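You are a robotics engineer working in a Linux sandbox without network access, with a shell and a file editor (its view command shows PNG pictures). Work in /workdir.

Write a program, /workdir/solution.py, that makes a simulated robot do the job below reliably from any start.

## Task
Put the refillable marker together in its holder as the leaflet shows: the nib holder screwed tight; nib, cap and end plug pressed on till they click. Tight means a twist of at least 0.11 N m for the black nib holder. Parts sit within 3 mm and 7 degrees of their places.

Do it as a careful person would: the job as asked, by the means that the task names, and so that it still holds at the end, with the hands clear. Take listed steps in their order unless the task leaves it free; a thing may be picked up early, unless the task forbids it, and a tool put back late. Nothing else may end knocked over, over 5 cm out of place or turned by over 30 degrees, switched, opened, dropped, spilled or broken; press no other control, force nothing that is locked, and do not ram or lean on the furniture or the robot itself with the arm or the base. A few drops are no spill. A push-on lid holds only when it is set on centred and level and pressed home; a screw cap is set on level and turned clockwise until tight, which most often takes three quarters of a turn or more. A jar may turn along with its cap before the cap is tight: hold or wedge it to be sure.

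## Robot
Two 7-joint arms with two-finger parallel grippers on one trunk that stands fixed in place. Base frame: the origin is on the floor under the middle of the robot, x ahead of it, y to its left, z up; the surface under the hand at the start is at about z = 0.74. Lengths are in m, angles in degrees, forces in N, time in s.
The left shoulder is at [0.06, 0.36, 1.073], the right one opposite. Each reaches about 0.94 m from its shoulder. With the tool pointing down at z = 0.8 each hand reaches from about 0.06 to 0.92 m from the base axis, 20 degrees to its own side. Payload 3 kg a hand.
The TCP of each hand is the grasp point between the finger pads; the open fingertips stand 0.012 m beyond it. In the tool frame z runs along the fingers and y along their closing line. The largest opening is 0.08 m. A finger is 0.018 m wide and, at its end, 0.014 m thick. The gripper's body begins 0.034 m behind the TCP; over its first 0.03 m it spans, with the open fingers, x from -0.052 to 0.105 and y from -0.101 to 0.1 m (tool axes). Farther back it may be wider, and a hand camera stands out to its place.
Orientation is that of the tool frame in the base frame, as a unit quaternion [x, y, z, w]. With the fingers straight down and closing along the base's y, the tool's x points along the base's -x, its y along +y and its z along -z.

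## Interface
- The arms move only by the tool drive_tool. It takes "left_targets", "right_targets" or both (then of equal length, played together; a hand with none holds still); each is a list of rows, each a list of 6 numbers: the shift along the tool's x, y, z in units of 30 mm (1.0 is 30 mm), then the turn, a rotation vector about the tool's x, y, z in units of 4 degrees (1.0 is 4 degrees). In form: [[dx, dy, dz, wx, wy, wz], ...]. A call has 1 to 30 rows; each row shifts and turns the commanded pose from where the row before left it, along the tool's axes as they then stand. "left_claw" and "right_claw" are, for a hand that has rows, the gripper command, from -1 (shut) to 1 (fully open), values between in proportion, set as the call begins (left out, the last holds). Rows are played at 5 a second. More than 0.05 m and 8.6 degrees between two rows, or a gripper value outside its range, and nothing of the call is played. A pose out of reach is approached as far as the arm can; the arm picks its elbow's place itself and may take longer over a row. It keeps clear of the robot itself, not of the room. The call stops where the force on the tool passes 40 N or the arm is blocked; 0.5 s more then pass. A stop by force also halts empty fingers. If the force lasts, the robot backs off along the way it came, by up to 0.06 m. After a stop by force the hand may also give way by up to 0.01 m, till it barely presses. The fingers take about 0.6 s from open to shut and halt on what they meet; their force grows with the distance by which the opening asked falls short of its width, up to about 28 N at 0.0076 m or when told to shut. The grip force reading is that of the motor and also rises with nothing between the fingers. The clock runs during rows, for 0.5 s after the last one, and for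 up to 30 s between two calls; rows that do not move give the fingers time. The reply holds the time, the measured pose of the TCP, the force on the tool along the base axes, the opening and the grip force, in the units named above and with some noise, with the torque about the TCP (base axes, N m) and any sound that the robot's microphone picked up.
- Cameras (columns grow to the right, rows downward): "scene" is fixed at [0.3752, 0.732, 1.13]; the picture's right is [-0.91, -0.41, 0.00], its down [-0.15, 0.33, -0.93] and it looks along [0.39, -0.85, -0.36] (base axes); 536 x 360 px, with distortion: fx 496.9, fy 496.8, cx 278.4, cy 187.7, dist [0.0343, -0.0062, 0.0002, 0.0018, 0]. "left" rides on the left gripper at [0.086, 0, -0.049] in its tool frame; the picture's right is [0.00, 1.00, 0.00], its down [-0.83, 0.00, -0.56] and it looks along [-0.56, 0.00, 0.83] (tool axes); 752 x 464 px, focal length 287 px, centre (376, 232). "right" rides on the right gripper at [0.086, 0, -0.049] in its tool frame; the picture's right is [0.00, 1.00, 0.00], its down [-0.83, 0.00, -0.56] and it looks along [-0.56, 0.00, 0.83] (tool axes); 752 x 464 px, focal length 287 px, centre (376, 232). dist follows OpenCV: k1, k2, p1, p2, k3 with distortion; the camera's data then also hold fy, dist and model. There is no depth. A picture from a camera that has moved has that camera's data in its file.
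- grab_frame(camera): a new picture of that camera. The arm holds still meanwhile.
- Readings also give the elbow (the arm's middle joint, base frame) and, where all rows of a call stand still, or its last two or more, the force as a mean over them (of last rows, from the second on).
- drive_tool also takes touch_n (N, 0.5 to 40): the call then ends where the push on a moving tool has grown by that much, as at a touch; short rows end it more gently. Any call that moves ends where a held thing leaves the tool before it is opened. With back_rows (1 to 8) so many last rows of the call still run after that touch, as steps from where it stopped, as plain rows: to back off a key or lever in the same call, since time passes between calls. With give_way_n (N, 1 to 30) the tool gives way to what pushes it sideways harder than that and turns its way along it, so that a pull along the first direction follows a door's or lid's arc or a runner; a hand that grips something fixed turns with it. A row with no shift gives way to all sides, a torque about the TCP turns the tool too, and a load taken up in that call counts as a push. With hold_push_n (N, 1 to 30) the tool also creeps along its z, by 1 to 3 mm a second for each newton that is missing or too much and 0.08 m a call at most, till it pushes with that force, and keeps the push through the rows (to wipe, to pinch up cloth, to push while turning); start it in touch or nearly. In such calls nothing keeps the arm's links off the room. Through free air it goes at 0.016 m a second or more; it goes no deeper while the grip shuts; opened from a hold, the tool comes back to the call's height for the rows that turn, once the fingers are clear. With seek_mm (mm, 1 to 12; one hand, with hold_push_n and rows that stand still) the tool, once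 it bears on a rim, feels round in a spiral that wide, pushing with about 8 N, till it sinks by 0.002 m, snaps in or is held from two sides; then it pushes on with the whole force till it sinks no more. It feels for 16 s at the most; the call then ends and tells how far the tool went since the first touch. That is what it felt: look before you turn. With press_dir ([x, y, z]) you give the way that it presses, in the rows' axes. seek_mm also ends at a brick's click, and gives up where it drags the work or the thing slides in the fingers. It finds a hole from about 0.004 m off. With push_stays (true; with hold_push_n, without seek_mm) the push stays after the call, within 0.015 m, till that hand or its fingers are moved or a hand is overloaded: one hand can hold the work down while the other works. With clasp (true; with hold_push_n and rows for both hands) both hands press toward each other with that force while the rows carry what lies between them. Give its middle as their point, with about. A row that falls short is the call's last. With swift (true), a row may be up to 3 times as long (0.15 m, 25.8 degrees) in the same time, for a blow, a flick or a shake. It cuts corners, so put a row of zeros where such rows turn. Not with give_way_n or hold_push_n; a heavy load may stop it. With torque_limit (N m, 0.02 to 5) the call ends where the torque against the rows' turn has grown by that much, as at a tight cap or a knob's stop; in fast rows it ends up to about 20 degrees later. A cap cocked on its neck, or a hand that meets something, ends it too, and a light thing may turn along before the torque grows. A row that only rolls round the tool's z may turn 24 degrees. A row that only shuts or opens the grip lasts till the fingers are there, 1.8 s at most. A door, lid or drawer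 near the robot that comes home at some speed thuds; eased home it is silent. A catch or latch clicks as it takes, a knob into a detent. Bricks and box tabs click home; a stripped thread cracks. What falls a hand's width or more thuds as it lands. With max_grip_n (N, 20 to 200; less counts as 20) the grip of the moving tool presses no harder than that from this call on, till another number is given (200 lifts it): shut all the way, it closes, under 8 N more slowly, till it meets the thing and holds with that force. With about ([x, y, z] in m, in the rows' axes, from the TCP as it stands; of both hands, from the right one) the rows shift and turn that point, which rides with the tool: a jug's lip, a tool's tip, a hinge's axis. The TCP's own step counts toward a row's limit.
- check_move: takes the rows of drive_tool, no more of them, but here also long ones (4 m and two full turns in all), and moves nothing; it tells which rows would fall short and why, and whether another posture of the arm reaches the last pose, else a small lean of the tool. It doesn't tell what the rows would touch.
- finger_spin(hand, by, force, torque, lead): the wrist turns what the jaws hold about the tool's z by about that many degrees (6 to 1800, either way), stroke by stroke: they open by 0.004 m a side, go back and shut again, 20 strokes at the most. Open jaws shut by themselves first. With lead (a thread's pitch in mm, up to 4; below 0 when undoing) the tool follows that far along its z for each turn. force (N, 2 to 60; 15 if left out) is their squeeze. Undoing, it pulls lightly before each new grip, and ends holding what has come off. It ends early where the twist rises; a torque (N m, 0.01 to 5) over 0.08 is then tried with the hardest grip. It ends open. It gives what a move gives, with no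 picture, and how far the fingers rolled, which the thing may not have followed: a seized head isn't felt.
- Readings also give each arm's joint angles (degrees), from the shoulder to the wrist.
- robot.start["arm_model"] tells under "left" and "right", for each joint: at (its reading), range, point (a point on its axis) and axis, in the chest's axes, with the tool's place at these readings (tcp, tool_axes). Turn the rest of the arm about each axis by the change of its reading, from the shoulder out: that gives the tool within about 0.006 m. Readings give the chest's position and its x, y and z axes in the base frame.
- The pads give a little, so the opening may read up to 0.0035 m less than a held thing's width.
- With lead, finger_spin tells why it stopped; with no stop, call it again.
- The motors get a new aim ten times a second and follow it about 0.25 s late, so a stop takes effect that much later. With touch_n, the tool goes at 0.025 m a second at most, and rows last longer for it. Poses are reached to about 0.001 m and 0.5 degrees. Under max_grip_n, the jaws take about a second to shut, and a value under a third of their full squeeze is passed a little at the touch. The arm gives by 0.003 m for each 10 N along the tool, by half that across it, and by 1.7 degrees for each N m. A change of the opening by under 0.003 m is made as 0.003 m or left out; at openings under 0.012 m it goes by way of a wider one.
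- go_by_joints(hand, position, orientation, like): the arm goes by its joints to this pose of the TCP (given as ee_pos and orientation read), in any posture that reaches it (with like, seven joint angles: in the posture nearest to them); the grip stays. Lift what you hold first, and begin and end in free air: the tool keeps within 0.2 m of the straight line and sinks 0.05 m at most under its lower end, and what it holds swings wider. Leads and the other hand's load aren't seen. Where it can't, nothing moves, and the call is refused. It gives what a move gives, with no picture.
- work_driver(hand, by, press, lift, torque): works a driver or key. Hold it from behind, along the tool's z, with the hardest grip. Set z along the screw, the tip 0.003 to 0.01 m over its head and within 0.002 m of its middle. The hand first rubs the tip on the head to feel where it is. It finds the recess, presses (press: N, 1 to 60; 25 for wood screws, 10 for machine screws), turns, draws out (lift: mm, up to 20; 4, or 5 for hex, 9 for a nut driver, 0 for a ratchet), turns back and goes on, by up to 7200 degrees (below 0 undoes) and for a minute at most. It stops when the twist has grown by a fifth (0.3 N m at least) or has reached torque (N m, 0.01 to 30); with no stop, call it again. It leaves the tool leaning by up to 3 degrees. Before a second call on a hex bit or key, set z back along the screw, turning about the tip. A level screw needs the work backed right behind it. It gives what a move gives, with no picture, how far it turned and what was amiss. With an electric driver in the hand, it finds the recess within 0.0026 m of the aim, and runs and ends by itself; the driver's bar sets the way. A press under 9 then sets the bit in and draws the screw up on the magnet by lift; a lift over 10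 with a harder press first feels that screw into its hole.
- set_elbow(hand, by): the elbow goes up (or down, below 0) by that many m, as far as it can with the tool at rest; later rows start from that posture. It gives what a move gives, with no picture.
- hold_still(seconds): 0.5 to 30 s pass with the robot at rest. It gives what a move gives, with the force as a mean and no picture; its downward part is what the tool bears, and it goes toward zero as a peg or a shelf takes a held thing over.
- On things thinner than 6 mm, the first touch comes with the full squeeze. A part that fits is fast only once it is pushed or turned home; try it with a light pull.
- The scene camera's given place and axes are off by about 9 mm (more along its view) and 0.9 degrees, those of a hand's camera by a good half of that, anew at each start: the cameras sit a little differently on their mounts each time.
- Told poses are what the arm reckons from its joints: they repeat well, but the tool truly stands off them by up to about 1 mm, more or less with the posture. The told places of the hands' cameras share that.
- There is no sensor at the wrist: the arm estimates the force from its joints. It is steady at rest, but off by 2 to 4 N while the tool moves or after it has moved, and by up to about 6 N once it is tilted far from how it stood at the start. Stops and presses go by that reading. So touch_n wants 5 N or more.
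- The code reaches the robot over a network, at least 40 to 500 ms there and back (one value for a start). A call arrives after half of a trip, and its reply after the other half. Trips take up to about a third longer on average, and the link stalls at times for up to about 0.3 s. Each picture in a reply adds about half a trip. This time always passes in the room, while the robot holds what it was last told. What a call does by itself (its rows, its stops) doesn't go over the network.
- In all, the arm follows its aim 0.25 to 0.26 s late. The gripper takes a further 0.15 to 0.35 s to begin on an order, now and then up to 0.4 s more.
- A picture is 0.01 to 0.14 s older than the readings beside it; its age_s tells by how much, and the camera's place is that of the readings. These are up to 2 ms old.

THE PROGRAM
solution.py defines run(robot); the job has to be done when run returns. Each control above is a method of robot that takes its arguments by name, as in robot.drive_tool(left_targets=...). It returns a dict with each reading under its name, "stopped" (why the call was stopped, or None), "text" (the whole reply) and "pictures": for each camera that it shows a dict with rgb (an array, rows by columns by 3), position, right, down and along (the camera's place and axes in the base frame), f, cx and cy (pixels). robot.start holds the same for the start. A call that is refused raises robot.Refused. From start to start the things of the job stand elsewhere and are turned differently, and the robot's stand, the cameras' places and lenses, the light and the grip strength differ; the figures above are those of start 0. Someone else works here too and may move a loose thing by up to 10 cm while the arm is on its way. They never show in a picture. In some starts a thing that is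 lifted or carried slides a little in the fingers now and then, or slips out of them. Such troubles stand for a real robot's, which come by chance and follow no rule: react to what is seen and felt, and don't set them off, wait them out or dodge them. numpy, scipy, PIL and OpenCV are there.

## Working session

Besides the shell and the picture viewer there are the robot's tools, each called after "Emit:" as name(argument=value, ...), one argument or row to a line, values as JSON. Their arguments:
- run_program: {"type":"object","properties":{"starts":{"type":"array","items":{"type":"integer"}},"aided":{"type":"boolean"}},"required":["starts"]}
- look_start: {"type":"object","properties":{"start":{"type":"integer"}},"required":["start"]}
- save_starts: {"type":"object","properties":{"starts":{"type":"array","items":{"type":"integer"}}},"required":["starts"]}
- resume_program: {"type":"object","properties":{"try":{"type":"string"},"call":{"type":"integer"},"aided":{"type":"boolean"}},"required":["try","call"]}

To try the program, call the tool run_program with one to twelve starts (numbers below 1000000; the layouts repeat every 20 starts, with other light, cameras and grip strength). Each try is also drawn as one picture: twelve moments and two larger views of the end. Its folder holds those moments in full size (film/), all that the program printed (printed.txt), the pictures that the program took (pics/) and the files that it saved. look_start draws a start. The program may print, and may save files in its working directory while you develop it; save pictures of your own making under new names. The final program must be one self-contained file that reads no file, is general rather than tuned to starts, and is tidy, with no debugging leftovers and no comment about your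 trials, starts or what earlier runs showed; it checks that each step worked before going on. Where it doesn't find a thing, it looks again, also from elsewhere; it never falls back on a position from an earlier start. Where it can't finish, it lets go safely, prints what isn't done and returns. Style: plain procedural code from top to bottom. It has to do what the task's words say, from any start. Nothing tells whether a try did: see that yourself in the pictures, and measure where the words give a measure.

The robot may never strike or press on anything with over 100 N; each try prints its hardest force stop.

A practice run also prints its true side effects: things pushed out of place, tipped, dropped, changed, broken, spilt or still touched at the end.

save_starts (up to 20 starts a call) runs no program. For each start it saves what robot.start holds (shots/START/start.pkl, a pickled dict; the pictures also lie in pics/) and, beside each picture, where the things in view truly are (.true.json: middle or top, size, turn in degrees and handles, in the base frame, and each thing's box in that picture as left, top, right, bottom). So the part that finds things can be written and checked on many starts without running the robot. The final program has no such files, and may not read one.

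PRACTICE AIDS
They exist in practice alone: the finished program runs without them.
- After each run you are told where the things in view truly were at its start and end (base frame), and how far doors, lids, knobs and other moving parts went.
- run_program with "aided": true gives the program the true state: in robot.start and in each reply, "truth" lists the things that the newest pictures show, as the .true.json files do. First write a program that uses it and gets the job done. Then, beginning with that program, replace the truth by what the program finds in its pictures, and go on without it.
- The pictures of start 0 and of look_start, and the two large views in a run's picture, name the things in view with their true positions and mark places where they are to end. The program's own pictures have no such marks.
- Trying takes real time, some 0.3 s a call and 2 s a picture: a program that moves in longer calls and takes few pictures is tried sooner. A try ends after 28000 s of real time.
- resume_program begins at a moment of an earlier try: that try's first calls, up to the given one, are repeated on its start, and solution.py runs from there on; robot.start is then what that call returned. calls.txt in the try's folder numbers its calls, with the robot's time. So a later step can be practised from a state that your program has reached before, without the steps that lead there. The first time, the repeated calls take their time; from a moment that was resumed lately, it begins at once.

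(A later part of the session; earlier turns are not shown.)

```bash
cd /workdir && cat dev/build.sh && wc -l src/*.py && cat src/a_head.py
```

```text
#!/bin/sh
cd /workdir
if [ "$1" = clean ]; then cat src/[a-e]_*.py | grep -v '# DEBUG' > solution.py; else cat src/[a-e]_*.py $1 dev/tail.py > solution.py; fi
python3 -m pyflakes solution.py 2>/dev/null; python3 -c "import ast;ast.parse(open('solution.py').read())"; wc -l solution.py
  226 src/a_head.py
  238 src/b_see.py
  114 src/c_move.py
  316 src/d_job.py
  894 total
"""Puts the refillable marker together in its holder.

The left hand sets the barrel, the cartridge and the collar; the right hand screws on the nib
holder and presses on the nib, the cap and the end plug. Everything is found with the hand
cameras: colours give the rough place, and a fit of the thing's outline to the picture's edges
gives the exact one.
"""
from types import SimpleNamespace

import cv2
import numpy as np
from scipy.optimize import least_squares
from scipy.spatial.transform import Rotation

# ---------------------------------------------------------------------------------------------
# The things. Shapes are in mm, about an upright axis, from the foot; 0 sides means round.
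#   pieces: solids (sides, from z, to z, radius there, radius here)
#   rings:  edges (sides, z, radius, which half shows: 1 the far one, -1 the near one, 0 all)
#   marks:  colours (kind, z, radius)
#   socket: the solids in which the part stands on its tray
# The rest is in m and N.
#   rest, home: height of the foot over the table, on the tray and in the marker
#   grip, width: where over the foot it is held, and how thick it is there
#   push: the force that seats it
#   entered: how near it must come to its seat before it may be let go
#   tips, shoulder: the opening at which the fingertips bear on it, and how far over its foot

HOLDER = dict(
    name='holder', rest=0.0, symmetry=180,
    pieces=[(4, 0, 20.9, 49.8, 49.8), (6, 20.9, 47, 17.9, 17.9)],
    rings=[(4, 20.7, 49.85, 0), (6, 21.2, 17.9, 0), (6, 46.8, 17.9, 0), (6, 47.2, 11.8, 0)],
    marks=[('brass', 47, 15), ('brass', 47, 16), ('grey', 21, 42)])
BARREL = dict(
    name='barrel', hand='left', symmetry=60,
    rest=0.005, home=0.022, grip=0.081, width=0.020, push=8, entered=0.004, tips=0.0, shoulder=0.105,
    pieces=[(6, 0, 85, 10.05, 10.05), (0, 85, 105, 8.1, 8.1)],
    rings=[(6, 0.1, 9.9, 0), (6, 85.5, 9.8, 0), (0, 105.3, 7.9, 1), (0, 104.8, 6.05, 1), (0, 105.3, 6.1, -1)],
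    marks=[('dark', 105, 2), ('brown', 10, 15), ('wood', 0, 28)], socket=[(6, 0, 20, 15, 15)])
CARTRIDGE = dict(
    name='cartridge', hand='left',
    rest=0.005, home=0.034, grip=0.110, width=0.011, push=28, entered=0.080, tips=0.0, shoulder=0.108,
    pieces=[(0, 0, 108, 5.38, 5.38)],
    rings=[(0, 0.5, 5.2, 0), (0, 11.1, 5.4, 0), (0, 17.1, 5.3, 0), (0, 90.5, 5.7, 0), (0, 96.6, 5.45, 0),
           (0, 107.8, 5.1, 1)],
    marks=[('teal', 30, 2), ('teal', 65, 2), ('teal', 107, 2), ('wood', 0, 22)], socket=[(0, 0, 20, 10.4, 10.4)])
COLLAR = dict(
    name='collar', hand='left',
    rest=0.010, home=0.107, grip=0.010, width=0.023, push=16, entered=0.017, tips=0.018, shoulder=0.008,
    pieces=[(0, 0, 8, 11.7, 11.7)],
    rings=[(0, 0.45, 11.7, 0), (0, 8.1, 11.6, 1), (0, 7.65, 8.4, -1)],
    marks=[('teal', 8, 10), ('teal', 6, 10.5), ('wood', 5, 2), ('wood', -5, 22)], socket=[])
NIB_HOLDER = dict(
    name='nib holder', hand='right', locks=True, thread=0.006, pitch=0.002,
    rest=0.005, home=0.115, grip=0.031, width=0.018, push=8, entered=0.003,
    pieces=[(0, 0, 16, 11.7, 11.7), (0, 16, 36, 9, 9), (0, 36, 42, 7.05, 7.05)],
    rings=[(0, 0.2, 11.7, 0), (0, 16, 11.4, 1), (0, 35.9, 8.8, 1), (0, 41.9, 6.9, 1)],
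    marks=[('dark', 4, 8), ('dark', 22, 6), ('dark', 41, 4), ('light', 0, 24)], socket=[])
NIB = dict(
    name='nib', hand='right', locks=True,
    rest=0.007, home=0.143, grip=0.027, width=0.011, push=30, entered=0.006, tips=0.008, shoulder=0.022,
    pieces=[(0, 0, 14, 3.47, 3.47), (0, 14, 22, 5.74, 5.74), (0, 22, 28, 3.5, 3.5), (0, 28, 34, 3.65, 1.35)],
    rings=[(0, 0.45, 3.4, 0), (0, 13.9, 5.75, 0), (0, 22.2, 5.6, 1), (0, 22.1, 3.55, 0)],
    marks=[('teal', 26, 1), ('brown', 2, 8), ('wood', 0, 20)], socket=[(0, -2, 14, 9.1, 9.1)])
CAP = dict(
    name='cap', hand='right', locks=True,
    rest=0.005, home=0.131, grip=0.045, width=0.024, push=30, entered=0.010, tips=0.0, shoulder=0.060,
    pieces=[(0, 0, 60, 12.1, 12.1)],
    rings=[(0, 0.35, 12.2, 0), (0, 60.1, 11.9, 0), (0, 59.7, 5.1, -1), (0, 59.3, 5, 1)],
    marks=[('grey', 45, 6), ('white', 60, 8.5), ('wood', 0, 22), ('wood', 0, 30)], socket=[])
PLUG = dict(
    name='end plug', hand='right', locks=True,
    rest=0.007, home=0.186, grip=0.019, width=0.022, push=30, entered=0.003, tips=0.0, shoulder=0.014,
    pieces=[(0, 0, 6, 4.8, 4.8), (0, 6, 14, 10.9, 10.9)],
    rings=[(0, 5.9, 10.9, 0), (0, 14, 10.35, 1)],
    marks=[('teal', 14, 2), ('teal', 14, 8), ('wood', 0, 24)], socket=[(0, -2, 5, 10.2, 10.2)])
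PARTS = [BARREL, CARTRIDGE, COLLAR, NIB_HOLDER, NIB, CAP, PLUG]

# Edges of a finger's dark pad, in mm and tool axes, with y counted from the pad's face.
PAD_EDGES = [((8.3, 1.6, 9.8), (8.3, 8.1, 9.8)), ((9.7, 9.2, -6.1), (9.7, 9.2, 5.9)),
             ((-7.4, 7.4, -7), (7.6, 7.4, -7)), ((-6.8, 1, -6.7), (-6.8, 7, -6.7)),
             ((-8.4, 0.3, -6.6), (-8.4, 0.3, -1.6))]

# Boxes (low corner, high corner) round the gripper's body and its open fingers, in tool axes.
GRIPPER_BOXES = np.array([[(-0.055, -0.105, -0.3), (0.11, 0.105, -0.034)], [(-0.012, -0.05, -0.034), (0.012, 0.05, 0.012)]])

# Places are given for the left hand, and mirrored for the right one. A lookout is x, y, z, yaw.
SHOULDER = np.array([0.06, 0.36, 1.073])
PARKING = np.array([0.50, 0.36, 1.02])
LOOKOUTS = [(0.60, 0.12, 1.03, 0), (0.62, 0.26, 1.03, 10), (0.60, 0.0, 1.03, -30), (0.48, 0.14, 1.03, 0)]
BENCH_MIDDLE, BENCH_HALF = (0.66, 0.0), (0.22, 0.45)
BENCH_COLOUR = np.array([130, 134, 121])    # every picture's colours are scaled to give the bench this one
TABLE = 0.74

WIDE = 0.052         # opening with which the fingers pass round a part
SPRING = 0.0005      # m that the arm's aim lies beyond the tool for each N of push
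TURNING_GRIP = 27    # N; so gripped, the nib holder comes tight but does not take the holder along
TIGHT = 0.16         # N m; the 0.11 asked for, with a margin
NUDGES = np.array([(0, 0), (0, 0), (1, 0), (-1, 0), (0, 1), (0, -1)]) * 0.0015

DOWN = np.diag([-1.0, 1.0, -1.0])
UP = np.array([0.0, 0.0, 1.0])


class NotDone(Exception):
    """A step could not be finished."""


class Slipped(NotDone):
    """The held part has left the fingers."""


# ---------------------------------------------------------------------------------------------
# Geometry. A frame is (axes, origin). A pose is (x, y, z, tilt about x, tilt about y, yaw).

def turn(rotvec):
    return Rotation.from_rotvec(rotvec).as_matrix()


def frame_of(pose):
    return turn([pose[3], pose[4], 0]) @ turn([0, 0, pose[5]]), np.array(pose[:3])


def pose_of(frame):
    axes, origin = frame
    tilt = np.cross(UP, axes[:, 2])
    tilt *= np.arccos(np.clip(axes[2, 2], -1, 1)) / max(np.linalg.norm(tilt), 1e-9)
    level = turn(-tilt) @ axes
    return np.r_[origin, tilt[:2], np.arctan2(level[1, 0], level[0, 0])]


def compose(outer, inner):
    return outer[0] @ inner[0], outer[1] + outer[0] @ inner[1]


def relative(outer, frame):
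    return outer[0].T @ frame[0], outer[0].T @ (frame[1] - outer[1])


def lattice(half, step):
    """The points of a grid that reaches `half` to each side of zero."""
    axes = [np.arange(-h, h + step / 2, step) for h in half]
    return np.stack(np.meshgrid(*axes), -1).reshape(-1, len(half))


def corners(sides):
    return 2 * np.pi * (np.arange(sides) + 0.5 * (sides == 4)) / sides


def circle(angles, radius, z):
    return np.c_[radius * np.cos(angles), radius * np.sin(angles), np.full(len(angles), z)]


def height(thing):
    return max(piece[2] for piece in thing['pieces']) / 1000


def hidden(pieces, points, eye):
    """Tells which points lie behind or in one of the solids, seen from the eye."""
    out = np.zeros(len(points), bool)
    for sides, z0, z1, r0, r1 in pieces:
        n = sides or 24
        shrink = 1.0 if sides else np.cos(np.pi / n)
        slope = (r1 - r0) / (z1 - z0) * shrink
        normals = np.vstack([circle(corners(n) + np.pi / n, 1, -slope), UP, -UP])
        limits = np.r_[np.full(n, r0 * shrink - slope * z0 - 0.3), z1 - 0.8, -z0 - 0.5]
        rate = (eye - points) @ normals.T
        along = (limits - points @ normals.T) / np.where(np.abs(rate) < 1e-9, 1e-9, rate)
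        out |= np.where(rate < 0, along, 0).max(1) < np.where(rate < 0, 1, along).min(1).clip(None, 1)
    return out


def outline(shape, eye, gap):
    """Points on the shape's visible edges, `gap` apart, and the edges' directions there."""
    lines = list(shape.get('lines', []))
    points, tangents = [], []
    for sides, z, radius, half in shape['rings']:
        if sides:
            ends = circle(corners(sides), radius / np.cos(np.pi / sides), z)
            lines += [(0.92 * a + 0.08 * b, 0.08 * a + 0.92 * b) for a, b in zip(ends, np.roll(ends, 1, 0))]
        else:
            angles = corners(max(12, int(2 * np.pi * radius / gap)))
            angles = angles[half * (circle(angles, 1, 0) @ eye) <= 0]
            points.append(circle(angles, radius, z))
            tangents.append(circle(angles + np.pi / 2, 1, 0))
    for sides, z0, z1, r0, r1 in shape['pieces']:
        level = r0 + (r1 - r0) / (z1 - z0) * (eye[2] - z0)
        if sides:
            facing = circle(corners(sides) + np.pi / sides, 1, 0) @ eye > level
            angles, widen = corners(sides)[facing != np.roll(facing, 1)], 1 / np.cos(np.pi / sides)
        elif abs(level) < np.hypot(*eye[:2]):
            angles = np.arctan2(eye[1], eye[0]) + np.array([-1, 1]) * np.arccos(level / np.hypot(*eye[:2]))
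            widen = 1
        else:
            continue
        lines += zip(circle(angles, r0 * widen, z0), circle(angles, r1 * widen, z1))
    for a, b in lines:
        length = np.linalg.norm(b - a)
        count = max(1, int(length / gap))
        points.append(a + np.outer((np.arange(count) + 0.5) / count, b - a))
        tangents.append(np.tile((b - a) / length, (count, 1)))
    points, tangents = np.vstack(points), np.vstack(tangents)
    seen = ~hidden(shape['pieces'], points, eye)
    return points[seen], tangents[seen]


def on_tray(part):
    """The part together with the socket in which it stands."""
    rings = [(sides, z, radius, 0) for sides, z0, z1, radius, _ in part['socket'] for z in (z0, z1)]
    return dict(part, pieces=part['pieces'] + part['socket'], rings=part['rings'] + rings)


def holder_with(parts):
    """The holder together with the parts that sit in it."""
    pieces = [(sides, z0 + 1000 * part['home'], z1 + 1000 * part['home'], r0, r1)
              for part in parts for sides, z0, z1, r0, r1 in part['pieces']]
    rings = [(sides, z + 1000 * part['home'], radius, half)
             for part in parts for sides, z, radius, half in part['rings']]
    return dict(HOLDER, pieces=HOLDER['pieces'] + pieces, rings=HOLDER['rings'] + rings)


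def pad_shape(opening):
    face = np.array([0, 500 * opening, 0])
    return dict(pieces=[], rings=[], lines=[((face + a) * side, (face + b) * side)
                                            for side in ([1, 1, 1], [1, -1, 1]) for a, b in PAD_EDGES])
```

```bash
cd /workdir && cat src/b_see.py
```

```text
# ---------------------------------------------------------------------------------------------
# Pictures. A mount is the camera's place and rotation vector in the tool's frame.

def picture_frame(picture):
    return np.array([picture['right'], picture['down'], picture['along']]).T, np.array(picture['position'])


def make_view(picture, told_mount, mount, balance, opening):
    """A picture made ready for measuring, with the tool's frame at that moment."""
    axes, eye = picture_frame(picture)
    axes = axes @ turn(told_mount[3:]).T
    raw = cv2.GaussianBlur(picture['rgb'].astype(np.float32), (0, 0), 0.7)
    rgb = raw * balance.astype(np.float32)
    red = np.log((rgb[..., 0] + 5) / (rgb[..., 1] + 5))
    yellow = np.log((rgb[..., 1] + 5) / (rgb[..., 2] + 5))
    bright = rgb.mean(2)
    warm = red + yellow + 0.12 * ramp(raw[..., 0], 235, 250)
    pale = rgb[..., 2] / (cv2.blur(rgb[..., 2], (81, 81)) + 1)
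    colours = dict(
        teal=ramp(red, -0.15, -0.35),
        brass=ramp(yellow, 0.45, 0.8) * ramp(red, 0.0, 0.1),
        brown=ramp(red, 0.18, 0.27) * ramp(yellow, 0.3, 0.4),
        wood=ramp(warm, 0.2, 0.35) * ramp(bright, 50, 70),
        grey=ramp(red + yellow, 0.45, 0.25) * ramp(red, -0.25, -0.12) * ramp(bright, 60, 85),
        white=ramp(pale, 0.75, 1.3) * ramp(red + yellow, 0.45, 0.3) * ramp(red, -0.25, -0.12),
        dark=ramp(bright, 80, 50) * ramp(red, -0.35, -0.15),
        light=ramp(bright, 55, 80))
    return SimpleNamespace(
        image=16 * np.sqrt(rgb + 8), colours=colours, median=np.median(raw, (0, 1)), opening=opening, mount=mount,
        tool=(axes, eye - axes @ told_mount[:3]),
        f=picture['f'], centre=np.array([picture['cx'], picture['cy']]))


def ramp(values, zero, one):
    return np.clip((values - zero) / (one - zero), 0, 1)


def camera(view, mount=None):
    mount = view.mount if mount is None else mount
    axes, origin = view.tool
    return axes @ turn(mount[3:]), origin + axes @ mount[:3]


def project(view, points, mount=None):
    axes, eye = camera(view, mount)
    ahead = (points - eye) @ axes
    return view.f * ahead[..., :2] / np.maximum(ahead[..., 2:], 1e-3) + view.centre


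def sample(image, pixels):
    """The image's values at pixels of any array shape."""
    flat = pixels.reshape(-1, 2).astype(np.float32)
    padded = np.vstack([flat, np.zeros((-len(flat) % 1024, 2), np.float32)]).reshape(-1, 1024, 2)
    values = cv2.remap(image, padded, None, cv2.INTER_LINEAR, borderMode=cv2.BORDER_REPLICATE)
    return values.reshape(-1, *image.shape[2:])[:len(flat)].reshape(*pixels.shape[:-1], *image.shape[2:])


def in_picture(view, pixels):
    return np.all((pixels > 3) & (pixels < np.array(view.image.shape[1::-1]) - 4), axis=-1)


def contour(view, shape, frame, screens=(), mount=None, gap=1.5):
    """The shape's visible edge points (m, its own axes), their pixels and the normals there.

    `screens` lists (pieces, frame) of whatever may stand in the way.
    """
    axes, origin = frame
    eye = camera(view, mount)[1]
    points, tangents = outline(shape, 1000 * (eye - origin) @ axes, gap)
    places = points / 1000 @ axes.T + origin
    pixels = project(view, places, mount)
    steps = project(view, places + 1e-4 * tangents @ axes.T, mount) - pixels
    normals = steps[:, ::-1] * [1, -1] / np.maximum(np.linalg.norm(steps, axis=1, keepdims=True), 1e-9)
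    seen = in_picture(view, pixels)
    for pieces, (their_axes, their_origin) in screens:
        seen &= ~hidden(pieces, 1000 * (places - their_origin) @ their_axes, 1000 * (eye - their_origin) @ their_axes)
    return points[seen] / 1000, pixels[seen], normals[seen]


def nearest_edges(view, pixels, normals, reach):
    """For each pixel the best edge along its normal, and how clear that edge is (0 to 1)."""
    offsets = np.arange(-reach - 1, reach + 1.01, 0.5)
    line = pixels[:, None] + offsets[:, None] * normals[:, None]
    sideways = (normals[:, ::-1] * [1, -1])[:, None]
    profile = sum(sample(view.image, line + k * sideways) for k in (-1, 0, 1)) / 3
    slope = np.linalg.norm(profile[:, 2:] - profile[:, :-2], axis=2)
    before, here, after, offsets = slope[:, :-2], slope[:, 1:-1], slope[:, 2:], offsets[2:-2]
    merit = here * np.exp(-(offsets / reach) ** 2) * (here >= before) * (here > after)
    best = np.arange(len(pixels)), merit.argmax(1)
    offset = offsets[best[1]] + 0.25 * (before - after)[best] / np.minimum((before - 2 * here + after)[best], -1e-6)
    found = merit[best] > 0
    return pixels + (offset * found)[:, None] * normals, ramp(here[best], 2, 10) * found


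def search(view, shape, pose, shifts, screens=(), weights=1.0):
    """Tries the shifts of the pose; gives the pose that lies best on edges, and its score."""
    axes, origin = frame_of(pose)
    points, _, normals = contour(view, shape, (axes, origin), screens, gap=2.5)
    if len(points) < 8:
        return np.array(pose), 0.0
    pixels = project(view, points @ axes.T + origin + shifts[:, None])
    slope = np.linalg.norm(sample(view.image, pixels + normals) - sample(view.image, pixels - normals), axis=-1)
    score = weights * (np.minimum(slope / 28, 1) * in_picture(view, pixels)).mean(1)
    return np.r_[origin + shifts[score.argmax()], pose[3:]], score.max()


def refine(views, shape, pose, freedom, screens=(), prior=None, told_mount=None):
    """Fits the pose to the edges, each number within about its freedom of the prior.

    With `told_mount` the camera's mount is fitted too, by the finger pads as well.
    Gives the pose, the mount and the share of the outline that lies on a clear edge.
    """
    x = np.r_[pose, views[0].mount]
    expected = np.r_[pose if prior is None else prior, x[6:] if told_mount is None else told_mount]
    spread = np.r_[freedom, np.repeat([0, 0] if told_mount is None else [0.006, 0.01], 3)]
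    free = np.flatnonzero(spread)
    matches = []

    def misfit(x):
        moving = frame_of(x[:6])
        return np.concatenate([
            ((project(view, points @ (fixed or moving)[0].T + (fixed or moving)[1], x[6:]) - edges) * normals).sum(1)
            for view, fixed, points, normals, edges, _ in matches])

    for reach in (3, 2, 2, 1.5, 1.5):
        matches.clear()
        for view in views:
            traces = [(None, contour(view, shape, frame_of(x[:6]), screens, x[6:]))]
            if told_mount is not None:
                traces.append((view.tool, contour(view, pad_shape(view.opening), view.tool, (), x[6:], 0.75)))
            matches += [(view, fixed, points, normals, *nearest_edges(view, pixels, normals, reach))
                        for fixed, (points, pixels, normals) in traces if len(points) >= 8]
        if not matches:
            return x[:6], x[6:], 0.0
        clarity = np.concatenate([match[5] for match in matches])
        for _ in range(3):
            error = misfit(x)
            change = np.array([misfit(x + 1e-5 * np.eye(12)[k]) - error for k in free]).T * spread[free] / 1e-5
            weighted = change.T * clarity / (1 + (error / (0.4 * reach)) ** 2) ** 2 / 2.25
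            x[free] -= spread[free] * np.linalg.solve(weighted @ change + np.eye(len(free)),
                                                      weighted @ error + (x - expected)[free] / spread[free])
    return x[:6], x[6:], float(np.mean(clarity * (np.abs(misfit(x)) < 0.8)))


def colour_score(view, thing, places):
    """How well the thing's colours show if its foot is at each of the places (0 to 1)."""
    score = np.ones(len(places))
    for kind, z, radius in thing['marks']:
        pixels = project(view, places[:, None] + circle(corners(12), radius, z) / 1000)
        score *= (sample(view.colours[kind], pixels) * in_picture(view, pixels)).mean(1)
    return score ** (1 / len(thing['marks']))


def locate(view, thing, middle, half, screens=()):
    """The pose of the thing, standing upright within `half` of `middle`, or None."""
    places = middle + lattice((*half, 0), 0.0025)
    colours = colour_score(view, thing, places)
    best, best_merit = None, 0.28
    for _ in range(6):
        if colours.max() < 0.4:
            break
        place = places[colours.argmax()]
        colours[np.linalg.norm(places - place, axis=1) < 0.009] = 0
        shifts = lattice((0.004, 0.004, 0), 0.001)
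        weights = np.sqrt(colour_score(view, thing, place + shifts))
        pose = max((search(view, thing, np.r_[place, 0, 0, np.radians(yaw)], shifts, screens, weights)
                    for yaw in range(0, thing.get('symmetry', 1), 5)), key=lambda result: result[1])[0]
        tilt = 0.01 * ('grip' in thing)
        pose, _, fit = refine([view], thing, pose, [0.003, 0.003, 0, tilt, tilt, 0.05], screens)
        merit = fit * colour_score(view, thing, pose[None, :3])[0]
        view.merits = getattr(view, 'merits', []) + [(round(fit, 2), round(merit / max(fit, 1e-6), 2), pose[:2].round(3))]  # DEBUG
        if merit > best_merit:
            best, best_merit = pose, merit
    return best


def locate_along(view, part, pose, lowest, highest, screens=()):
    """The part's pose if it is at `pose` or shifted along its own axis within the bounds, or None."""
    axis = frame_of(pose)[0][:, 2]
    best, _, merit = refine([view], part, pose, [0.0005, 0.0005, 0.0003, 0.005, 0.005, 0.02], screens)
    view.fits = [(round(merit, 2), 0)]  # DEBUG
    merit += 0.04
    for shift in np.arange(lowest, highest + 0.001, 0.004):
        shifts = np.outer(np.arange(-0.002, 0.0021, 0.0005), axis)
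        start = search(view, part, np.r_[pose[:3] + shift * axis, pose[3:]], shifts, screens)[0]
        shifted, _, fit = refine([view], part, start, [0.0005, 0.0005, 0.002, 0.005, 0.005, 0.02], screens)
        view.fits.append((round(fit, 2), round(1000 * float(shifted[2] - pose[2]), 1)))  # DEBUG
        if fit > merit:
            best, merit = shifted, fit
    return best if merit > 0.36 else None


def mount_by_pads(views, mount):
    """The rough mount at which the dark finger pads lie where the pictures show them."""
    mount = np.array(mount)
    for half, step in (((0.012, 0.012, 0.022), 0.001), ((0.001, 0.001, 0.001), 0.00025)):
        shifts = lattice(half, step) @ turn(mount[3:]).T
        score = 0
        for view in views:
            axes, origin = view.tool
            points, pixels, normals = contour(view, pad_shape(view.opening), view.tool, (), mount, 2.5)
            middles = [0.009, 0, -0.008] + np.outer(np.sign(points[:, 1]), [0, view.opening / 2 + 0.0045, 0])
            outward = np.sign(((pixels - project(view, middles @ axes.T + origin, mount)) * normals).sum(1))
            normals = normals * outward[:, None] * (1 + 1000 * step)
            pixels = project(view, (points - shifts[:, None]) @ axes.T + origin, mount)
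            grey = view.image.mean(2)
            score += np.clip((sample(grey, pixels + normals) - sample(grey, pixels - normals)) / 30, -1, 1).mean(1)
        mount[:3] += shifts[score.argmax()]
    return mount


def fit_mount(views, poses, told_mount):
    """The mount and the holder's pose that agree with all the views, and how well they do.

    `poses` holds the holder's pose as each view alone gave it.
    """
    spread = np.array([0.05, 0.05, 0.004, 1e-6, 1e-6, 0.3, 0.006, 0.006, 0.006, 0.01, 0.01, 0.01])
    start = np.r_[poses[-1], told_mount]
    traces = []
    for view, pose in zip(views, poses):
        pose = np.r_[pose[:5], pose[5] + np.pi * np.round((start[5] - pose[5]) / np.pi)]
        traces.append((view, None, *contour(view, HOLDER, frame_of(pose), gap=6)[:2]))
        traces.append((view, view.tool, *contour(view, pad_shape(view.opening), view.tool)[:2]))

    def misfit(steps):
        x = start + steps * spread
        errors = [steps]
        for view, fixed, points, pixels in traces:
            axes, origin = fixed or frame_of(x[:6])
            errors.append((project(view, points @ axes.T + origin, x[6:]) - pixels).ravel() / 3)
        return np.concatenate(errors)

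    x = start + least_squares(misfit, np.zeros(12)).x * spread
    for view in views:
        view.mount = x[6:]
    return refine(views, HOLDER, np.r_[x[:3], 0, 0, x[5]], [0.05, 0.05, 0.004, 0, 0, 0.3], told_mount=told_mount)
```

```bash
cd /workdir && cat src/c_move.py
```

```text
# ---------------------------------------------------------------------------------------------
# Moving. A hand keeps its last reading, its camera's mount and the poses of what it has seen.

def make_hand(robot, name):
    hand = SimpleNamespace(robot=robot, name=name, side=np.array([1, 1 if name == 'left' else -1, 1]),
                           level=TABLE, balance=np.ones(3), seen={}, held=None, locked=False)
    take_reading(hand, robot.start)
    picture = robot.start['pictures'][name]
    axes, origin = relative((hand.axes, hand.place), picture_frame(picture))
    hand.told_mount = hand.mount = np.r_[origin, Rotation.from_matrix(axes).as_rotvec()]
    return hand


def take_reading(hand, reply):
    hand.place = np.array(reply[hand.name + '_ee_pos'])
    hand.axes = Rotation.from_quat(reply[hand.name + '_orientation']).as_matrix()
    hand.push = reply[hand.name + '_force'][2]
    hand.opening = reply[hand.name + '_opening']
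    hand.locked |= 'snap' in str(reply.get('heard'))


def drive(hand, rows, **options):
    """Plays the rows; tells whether they ran to their end."""
    reply = hand.robot.drive_tool(**{hand.name + '_targets': rows}, **options)
    take_reading(hand, reply)
    if hand.held is not None and (hand.opening < 0.003 or 'left the tool' in str(reply['stopped'])):
        hand.held = None
        raise Slipped(f"the {hand.part['name']} slipped out of the fingers")
    return not reply['stopped']


def set_opening(hand, opening, force=200):
    drive(hand, [[0] * 6], max_grip_n=force, **{hand.name + '_claw': opening / 0.04 - 1})


def move(hand, place, axes=None, step=0.03, turn_step=7, **options):
    """Moves the tool in a straight line; tells whether it went all the way."""
    shift = place - hand.place
    rotvec = np.zeros(3) if axes is None else Rotation.from_matrix(hand.axes.T @ axes).as_rotvec()
    count = 1 + int(max(np.linalg.norm(shift) / step, np.degrees(np.linalg.norm(rotvec)) / turn_step))
    rows = [(np.r_[shift @ hand.axes @ turn(rotvec * k / count) / 0.03, np.degrees(rotvec) / 4] / count).tolist()
            for k in range(count)]
    return all(drive(hand, rows[first:first + 30], **options) for first in range(0, count, 30))


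def settle(hand, place, axes):
    """Takes out what the last move left short."""
    for _ in range(6):
        if np.linalg.norm((hand.place - place) / [0.0005, 0.0005, 0.0012]) < 1:
            break
        move(hand, place, axes)


def travel(hand, place, axes, floor):
    """Goes to the pose through free air; any long way is made no lower than `floor`."""
    legs = [(place, axes)]
    if np.linalg.norm((place - hand.place)[:2]) > 0.005 or np.abs(axes - hand.axes).max() > 0.15:
        if place[2] < floor:
            legs.insert(0, (np.r_[place[:2], floor], axes))
        if hand.place[2] < floor:
            legs.insert(0, (np.r_[hand.place[:2], floor], hand.axes))
    for leg in legs:
        if not move(hand, *leg):
            raise NotDone(f'the {hand.name} arm was stopped on its way')


def press(hand, goal, limit):
    """Pushes down toward the goal and a little past it, until a click or a force of `limit`."""
    for _ in range(40):
        way = goal - hand.place
        if hand.locked or hand.push > limit or way[2] > 0.005:
            break
        shift = np.r_[0.7 * np.clip(way[:2], -0.001, 0.001), np.clip(way[2] + 0.002, -0.02, -0.002)]
        if not move(hand, hand.place + shift, step=0.004, touch_n=max(limit, 12)):
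            break


def let_go(hand):
    """Eases the push, opens the fingers and lifts them off."""
    move(hand, hand.place + UP * SPRING * max(0, hand.push - 2))
    hand.held = None
    set_opening(hand, WIDE)
    move(hand, hand.place + 0.04 * UP)


def park(hand):
    travel(hand, PARKING * hand.side, DOWN, TABLE + height(holder_with(PARTS)) + 0.035)


def tool_axes(yaw, lean):
    """The tool pointing down, turned by `yaw`, with its fingers swung forward by `lean`."""
    return turn([0, 0, yaw]) @ turn([0, -lean, 0]) @ DOWN


def bearing(hand, place):
    x, y, _ = place[:3] - SHOULDER * hand.side
    return np.arctan2(y, x)


def lean_to_reach(hand, place, yaw):
    """The least lean that leaves the arm some bend; never so slight that it tips a gripped part."""
    for lean in np.radians([0, *range(11, 36)]):
        along = tool_axes(yaw, lean)[:, 2]
        wrist = place - 0.207 * along - SHOULDER * hand.side
        if np.hypot(wrist @ along, np.linalg.norm(np.cross(wrist, along)) - 0.088) < 0.71:
            break
    return lean


def nearest_turn(angle, period, wanted):
    """Of the angles that are whole periods from `angle`, the one nearest to `wanted`."""
    return angle + period * np.round((wanted - angle) / period)
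```

```bash
cd /workdir && cat src/d_job.py
```

```text
# ---------------------------------------------------------------------------------------------
# Finding things. `done` lists the parts that are in the holder.

def look(hand):
    picture = hand.robot.grab_frame(camera=hand.name)['pictures'][hand.name]
    hand.view = make_view(picture, hand.told_mount, hand.mount, hand.balance, hand.opening)


def look_from(hand, lookout, floor):
    travel(hand, lookout[:3] * hand.side, tool_axes(np.radians(lookout[3]) * hand.side[1], 0), floor)
    look(hand)


def spot(hand, thing):
    """Seeks the thing in the last picture, first where it was, then all over the table."""
    screens = [] if hand.held is None else [(hand.part['pieces'], compose(hand.view.tool, hand.held))]
    areas = [(BENCH_MIDDLE, BENCH_HALF)]
    if thing['name'] in hand.seen:
        areas.insert(0, (hand.seen.pop(thing['name'])[:2], (0.01, 0.01)))
    for middle, half in areas:
        pose = locate(hand.view, thing, np.r_[middle, hand.level + thing['rest']], half, screens)
        if pose is not None:
            hand.seen[thing['name']] = pose
            return pose
    return None


def find(hand, thing, floor):
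    """The thing's pose as last seen, or else as it shows from one of the lookouts."""
    for lookout in LOOKOUTS:
        if thing['name'] not in hand.seen:
            look_from(hand, lookout, floor)
            spot(hand, thing)
    if thing['name'] not in hand.seen:
        raise NotDone(f"the {thing['name']} was not found")
    return hand.seen[thing['name']]


def calibrate(hand):
    """Finds how the camera truly sits, from the finger pads and the holder seen from several sides."""
    set_opening(hand, 0.08)
    for _ in range(3):
        look_from(hand, LOOKOUTS[0], free_level(hand, []))
        hand.balance = BENCH_COLOUR / hand.view.median
        hand.mount = mount_by_pads([hand.view], hand.told_mount)
        hand.seen.clear()
        poses, views = [find(hand, HOLDER, free_level(hand, []))], [hand.view]
        for swing, lean, z in ((0, 0, 0.21), (45, 11, 0.16), (-45, 11, 0.16), (0, 25, 0.18)):
            place = poses[-1][:3] + z * UP
            yaw = bearing(hand, place) + np.radians(swing)
            lean = max(np.radians(lean), lean_to_reach(hand, place, yaw))
            travel(hand, place, tool_axes(yaw, lean), free_level(hand, []))
            look(hand)
            if spot(hand, HOLDER) is not None:
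                poses.append(hand.seen['holder'])
                views.append(hand.view)
        holder, mount, fit = fit_mount(views, poses, hand.told_mount)
        if len(views) > 3 and fit > 0.7:
            hand.mount, hand.level, hand.seen['holder'] = mount, holder[2], holder
            return
    raise NotDone(f'the {hand.name} camera gave no steady picture of the holder')


def survey(hand, done):
    """Finds the holder and this hand's parts."""
    hand.seen.clear()
    find(hand, holder_with(done), free_level(hand, done))
    for part in PARTS:
        if part['hand'] == hand.name:
            spot(hand, on_tray(part))


def free_level(hand, done):
    """The height at which the hand, with what it holds, passes over everything."""
    top = hand.level + max(height(holder_with(done)), CARTRIDGE['rest'] + height(CARTRIDGE))
    return top + 0.025 + (0.015 if hand.held is None else -(hand.axes @ hand.held[1])[2])


def check_grip(hand):
    """Takes a picture and measures how the part sits in the fingers."""
    look(hand)
    part = hand.part
    pose = locate_along(hand.view, part, pose_of(compose(hand.view.tool, hand.held)), -height(part) / 2, 0.008)
    if pose is not None:
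        hand.held = relative(hand.view.tool, frame_of(pose))


# ---------------------------------------------------------------------------------------------
# Taking a part from its tray.

def choose_grip(hand, part, done):
    """The yaw and lean for taking the part: within reach, with the gripper clear of the rest."""
    pose, holder = hand.seen[part['name']], hand.seen['holder']
    others = [(other, hand.seen[other['name']]) for other in PARTS
              if other is not part and other not in done and other['name'] in hand.seen]
    points = np.vstack([place[:3] + circle(corners(8), r0, z) / 1000
                        for thing, place in [*others, (holder_with(done), holder)]
                        for _, z0, z1, r0, _ in thing['pieces'] for z in np.linspace(z0, z1, 8)])
    carry = free_level(hand, done) + part['grip'] - 0.01
    far_lean = lean_to_reach(hand, np.r_[holder[:2], carry], bearing(hand, holder) + np.radians(30))
    period = np.radians(part.get('symmetry', 10))
    middle = nearest_turn(pose[5], period, bearing(hand, pose) / 2)
    choices = []
    for yaw in middle + period * np.arange(-6, 7):
        if abs(yaw - bearing(hand, pose)) < np.radians(70):
            lean = max(far_lean, lean_to_reach(hand, np.r_[pose[:2], carry], yaw))
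            local = (points - grip_place(part, pose, lean)) @ tool_axes(yaw, lean)
            room = min(np.maximum(low - local, local - high).max(1).min() for low, high in GRIPPER_BOXES)
            choices.append((min(room, 0.005) - 0.005 * lean - 0.001 * abs(yaw - middle), yaw, lean))
    return max(choices)[1:]


def grip_place(part, pose, lean):
    return pose[:3] + UP * (part['grip'] + 0.009 * np.sin(lean))


def pick_up(hand, part, done):
    """Takes the part from where it stands, looking again at each stage in case it was moved."""
    shape = on_tray(part)
    for _ in range(8):
        set_opening(hand, WIDE)
        floor = free_level(hand, done)
        expected = find(hand, shape, floor)
        yaw, lean = choose_grip(hand, part, done)
        travel(hand, grip_place(part, expected, lean) + 0.06 * UP, tool_axes(yaw, lean), floor)
        look(hand)
        above = spot(hand, shape)
        if above is None or np.linalg.norm(above[:2] - expected[:2]) > 0.004:
            continue
        if 'symmetry' in part:
            yaw = nearest_turn(above[5], np.radians(part['symmetry']), yaw)
        arrived = move(hand, grip_place(part, above, lean), tool_axes(yaw, lean), step=0.005, touch_n=10)
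        look(hand)
        pose, _, fit = refine([hand.view], shape, above, [0.002, 0.002, 0, 0.01, 0.01, 0.05])
        if not arrived or fit < 0.42 or np.linalg.norm(pose[:2] - above[:2]) > 0.0025:
            move(hand, hand.place + 0.06 * UP)
            continue
        yaw += (pose[5] - above[5]) * ('symmetry' in part)
        settle(hand, grip_place(part, pose, lean), tool_axes(yaw, lean))
        set_opening(hand, 0)
        if abs(hand.opening - part['width']) > 0.003:
            let_go(hand)
            continue
        hand.part, hand.taken_from, hand.yaw, hand.lean = part, pose, yaw, lean
        hand.held = relative((hand.axes, hand.place), frame_of(np.r_[hand.place[:2], pose[2], 0, 0, yaw]))
        move(hand, hand.place + 0.04 * UP, step=0.012)
        check_grip(hand)
        return
    raise NotDone(f"the {part['name']} could not be picked up")


def put_back(hand, done):
    """Stands the held part where it was taken from."""
    place, axes = aim(hand, hand.taken_from[:3], hand.taken_from[5])
    travel(hand, place + 0.03 * UP, axes, free_level(hand, done))
    settle(hand, place + 0.03 * UP, axes)
    move(hand, place - 0.002 * UP, axes, step=0.005, touch_n=6)
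    let_go(hand)


# ---------------------------------------------------------------------------------------------
# Putting a part into the marker.

def aim(hand, foot, part_yaw):
    """The tool's pose that has the held part's foot at `foot`."""
    yaw = bearing(hand, foot)
    if 'symmetry' in hand.part:
        ahead = pose_of((tool_axes(0, hand.lean) @ hand.held[0], foot))[5]
        yaw = nearest_turn(part_yaw - ahead, np.radians(hand.part['symmetry']), yaw)
    hand.yaw, axes = yaw, tool_axes(yaw, hand.lean)
    return foot - axes @ hand.held[1], axes


def line_up(hand, done, nudge):
    """Brings the held part to just over the marker, on its axis."""
    marker = holder_with(done)
    gap = 0.025
    for _ in range(8):
        offset = np.r_[nudge, height(marker) + gap]
        holder = find(hand, marker, free_level(hand, done))
        place, axes = aim(hand, holder[:3] + offset, holder[5])
        travel(hand, place, axes, free_level(hand, done))
        check_grip(hand)
        holder = spot(hand, marker)
        if holder is not None:
            corrected, axes = aim(hand, holder[:3] + offset, holder[5])
            steady = np.linalg.norm(corrected - place) < 0.003
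            if steady and gap < 0.01:
                settle(hand, corrected, axes)
                return
            gap = 0.008 if steady else 0.025
    raise NotDone(f"the {hand.part['name']} could not be lined up with the holder")


def lower_in(hand, part, done):
    """Lowers the part into its seat and pushes; if it does not enter, lifts it and tells so."""
    start, axes = hand.place, hand.axes
    rim = hand.level + height(holder_with(done))
    seat = hand.level + part['home'] + part.get('thread', 0)
    goal = start + UP * (seat - compose((axes, start), hand.held)[1][2])
    hand.locked = False
    move(hand, goal - 0.002 * UP, step=0.005, touch_n=6)
    press(hand, goal, 7)
    if hand.place[2] - goal[2] < rim - seat - 0.0015:
        press(hand, goal, part['push'])
        if hand.place[2] - goal[2] < part['entered']:
            return True
    move(hand, start, axes, step=0.005)
    return False


def screw_tight(hand, part, proud):
    """Turns the part clockwise through its whole thread and on, until a firm grip meets a firm twist."""
    holder = hand.seen['holder']
    swing = np.radians(30 if hand.lean else 50)
    yaw = bearing(hand, holder) + swing
    seated = grip_place(part, holder[:3] + part['home'] * UP, hand.lean)
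    lead = part['pitch'] / (2 * np.pi)
    to_go = part['thread'] / lead + np.radians(90)
    hand.locked = False
    for _ in range(32):
        place, axes = seated + max(proud, 0) * UP, tool_axes(yaw, hand.lean)
        travel(hand, place, axes, 0)
        settle(hand, place, axes)
        if to_go > 0:
            set_opening(hand, 0, TURNING_GRIP)
            move(hand, place - 2 * swing * lead * UP, tool_axes(yaw - 2 * swing, hand.lean))
        else:
            set_opening(hand, 0)
            move(hand, place, tool_axes(yaw - np.radians(20), hand.lean), turn_step=2, torque_limit=TIGHT)
        turned = Rotation.from_matrix(axes.T @ hand.axes).magnitude()
        if to_go <= 0 and turned < np.radians(10):
            hand.locked = True
            break
        to_go = to_go - turned if to_go > 0 else swing
        proud -= turned * lead
        set_opening(hand, part['width'] + 0.012)
    let_go(hand)


def standing_proud(hand, part, done):
    """How far the part stands over its seat, as a new picture shows it; None if it isn't there."""
    look(hand)
    holder = spot(hand, holder_with(done + [part]))
    if holder is None:
        return None
    marker = holder_with(done)
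    home = np.r_[holder[:3] + part['home'] * UP, holder[3:]]
    pose = locate_along(hand.view, part, home, 0, height(marker) - part['home'], [(marker['pieces'], frame_of(holder))])
    return None if pose is None else pose[2] - home[2]


def press_with_fingertips(hand, part, proud):
    holder = hand.seen['holder']
    axes = tool_axes(bearing(hand, holder), hand.lean)
    goal = holder[:3] + UP * (part['home'] + part['shoulder']) - axes @ [0.007 * (hand.lean > 0), 0, 0.012]
    above = goal + UP * (proud + height(part) - part['shoulder'] + 0.008)
    move(hand, np.r_[hand.place[:2], max(hand.place[2], above[2])])
    move(hand, above, axes)
    set_opening(hand, part['tips'])
    settle(hand, above, axes)
    move(hand, goal - 0.002 * UP, step=0.005, touch_n=6)
    press(hand, goal, part['push'] + 4)
    let_go(hand)


def fit_part(hand, part, done):
    """Takes the part, puts it into the marker, and sees that it is home."""
    for nudge in NUDGES:
        try:
            if hand.held is None:
                pick_up(hand, part, done)
            line_up(hand, done, nudge)
            if lower_in(hand, part, done):
                break
        except Slipped as trouble:
            print(f'Trying again: {trouble}.')
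            hand.seen.pop(part['name'], None)
    else:
        raise NotDone(f"the {part['name']} did not go into its seat")
    let_go(hand)
    for tries_left in (3, 2, 1, 0):
        proud = standing_proud(hand, part, done)
        if proud is not None and proud < 0.002 and (hand.locked or not part.get('locks')):
            return
        if proud is not None and tries_left:
            (screw_tight if 'thread' in part else press_with_fingertips)(hand, part, proud)
    raise NotDone(f"the {part['name']} is not home")


def run(robot):
    left, right = make_hand(robot, 'left'), make_hand(robot, 'right')
    hand, done = right, []
    try:
        park(left)
        calibrate(right)
        park(right)
        hand = left
        calibrate(left)
        for hand in (left, right):
            survey(hand, done)
            for part in PARTS:
                if part['hand'] == hand.name:
                    fit_part(hand, part, done)
                    done.append(part)
            park(hand)
        print('The marker is put together.')
    except (NotDone, robot.Refused) as trouble:
        print(f'Stopped: {trouble}. Not fitted:', ', '.join(part['name'] for part in PARTS[len(done):]) or 'nothing')
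        try:
            if hand.held is not None:
                put_back(hand, done)
            park(hand)
        except (NotDone, robot.Refused) as trouble:
            print(f'The hand could not be taken clear: {trouble}.')
```

```bash
cd /workdir && dev/build.sh clean && cp solution.py dev/clean_v1.py && grep -c DEBUG solution.py; cat dev/tail.py
```

```text
891 solution.py
0


# ---- debug tail
import pickle, time, traceback, functools
_LOG, _OUT, _STACK, _T = [], [], [], {}
def _say(*a): _OUT.append('  ' * len(_STACK) + ' '.join(str(x) for x in a))
def _fmt(x):
    if isinstance(x, dict): return x.get('name', '?')
    if isinstance(x, SimpleNamespace): return getattr(x, 'name', 'v')[0]
    if isinstance(x, np.ndarray) and x.shape == (6,): return '%s %s' % ((x[:3] * 1000).round(1).tolist(), np.degrees(x[3:]).round(1).tolist())
    if isinstance(x, np.ndarray) and x.ndim == 1: return str((x * 1000).round(1).tolist())
    if isinstance(x, (float, np.floating)): return '%.4f' % x
    if isinstance(x, tuple): return '(' + ', '.join(_fmt(y) for y in x) + ')'
    if isinstance(x, (list, np.ndarray)): return '..'
    return str(x)
def _wrap(name):
    f = globals()[name]
    @functools.wraps(f)
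    def g(*a, **k):
        _say('>', name, *[_fmt(x) for x in a]); _STACK.append(name); _T[name] = _T.get(name, 0) + 1
        try: r = f(*a, **k)
        finally: _STACK.pop()
        if name == 'check_grip' and a[0].held is not None:
            h = a[0]; sl = -(h.axes @ h.held[1])[2] - h.part['grip'] - 0.009 * np.sin(h.lean)
            if abs(sl) > 0.0025: _T.setdefault('slid', {})[h.part['name']] = round(1000 * float(sl))
        if r is not None or name in ('spot', 'standing_proud', 'locate_along'):
            v = a[0] if hasattr(a[0], 'image') else getattr(a[0], 'view', None) if isinstance(a[0], SimpleNamespace) else None
            extra = ''
            if name == 'spot': extra = sorted([(float(x), float(y)) for x, y, _ in getattr(v, 'merits', [])], key=lambda m: -m[0] * m[1])[:2]; v.merits = []
            if name == 'locate_along': extra = [(float(x), y) for x, y in v.fits[:1] + sorted(v.fits[1:])[::-1][:2]]
            _say('<', name, _fmt(r), extra)
        return r
    globals()[name] = g
for _n in 'calibrate survey fit_part pick_up line_up lower_in screw_tight standing_proud press_with_fingertips put_back let_go press spot locate_along choose_grip fit_mount check_grip settle'.split() + globals().get('_MORE', []):
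    if _n in globals(): _wrap(_n)
_look = look
def look(hand):
    _look(hand); _LOG[-1].update(told=hand.told_mount, mount=hand.mount, level=hand.level, balance=hand.balance, held=hand.held, seen=dict(hand.seen), part=getattr(hand, 'part', {}).get('name'))
class _Proxy:
    def __init__(s, robot): s.r = robot; s.start = robot.start; s.Refused = robot.Refused; s.last = robot.start; s.n = 0; s.prev = {}
    def truth(s, r):
        out = ''
        for t in r.get('truth', []):
            if 'tray' in t['name'] or 'leaflet' in t['name']: continue
            k = (*t['centre'][:2], t['foot_top_z'][0], t['tilt'])
            if 'nib holder' in t['name'] and 'screw_tight' in _STACK: out += ' nhyaw %d' % t['yaw']
            if t['name'] in s.prev and np.abs(np.subtract(k, s.prev[t['name']])).max() > 0.0005: out += ' {%s %d %d %d t%d}' % (t['name'].replace('nib holder', 'NH').split()[-1], *[round(1000 * x) for x in k[:3]], k[3])
            s.prev[t['name']] = k
        return out
    def drive_tool(s, **k):
        r = s.last = s.r.drive_tool(**k); s.n += 1; h = 'left' if 'left_targets' in k else 'right'
        e = np.round(Rotation.from_matrix(Rotation.from_quat(r[h + '_orientation']).as_matrix() @ DOWN.T).as_euler('xyz', degrees=True), 1)
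        _say(s.n, 't%.0f' % r['time_s'], h[0], np.round(np.array(r[h + '_ee_pos']) * 1000, 1).tolist(), e.tolist(), 'F', r[h + '_force'], 'Mz', r[h + '_moment'][2], 'op', r[h + '_opening'], r[h + '_gripper_force'],
             ('STOP ' + r['stopped'].replace('the force on the tool changed by as much as was asked', 'TOUCH')[:90].split(';')[0]) if r['stopped'] else '', r.get('heard') or '', s.truth(r))
        return r
    def grab_frame(s, camera):
        r = s.r.grab_frame(camera=camera); s.n += 1
        P = dict(r['pictures'][camera]); P['png'] = cv2.imencode('.png', P.pop('rgb'))[1]
        _LOG.append(dict(tag='%d:%s' % (s.n, '/'.join(_STACK)), n=s.n, hand=camera, pic=P, truth=r.get('truth', []), last={k: v for k, v in s.last.items() if k not in ('pictures', 'truth', 'arm_model')}))
        _say(s.n, 'picture', s.truth(r))
        return r
    def __getattr__(s, name):
        def call(**k):
            r = s.last = getattr(s.r, name)(**k); s.n += 1; _say(s.n, name, k, r.get('stopped'), s.truth(r)); return r
        return call
_run = run
def run(robot):
    try: _run(_Proxy(robot))
    except Exception: print(traceback.format_exc()[-600:])
    finally:
        print({k: v for k, v in _T.items() if k in ('pick_up', 'choose_grip', 'lower_in', 'press_with_fingertips', 'fit_mount', 'check_grip', 'slid') and v != dict(pick_up=7, choose_grip=7, lower_in=7, fit_mount=2, check_grip=21).get(k)})
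        open('full.txt', 'w').write('\n'.join(_OUT) + '\n'); pickle.dump(_LOG, open('log.pkl', 'wb'))
```

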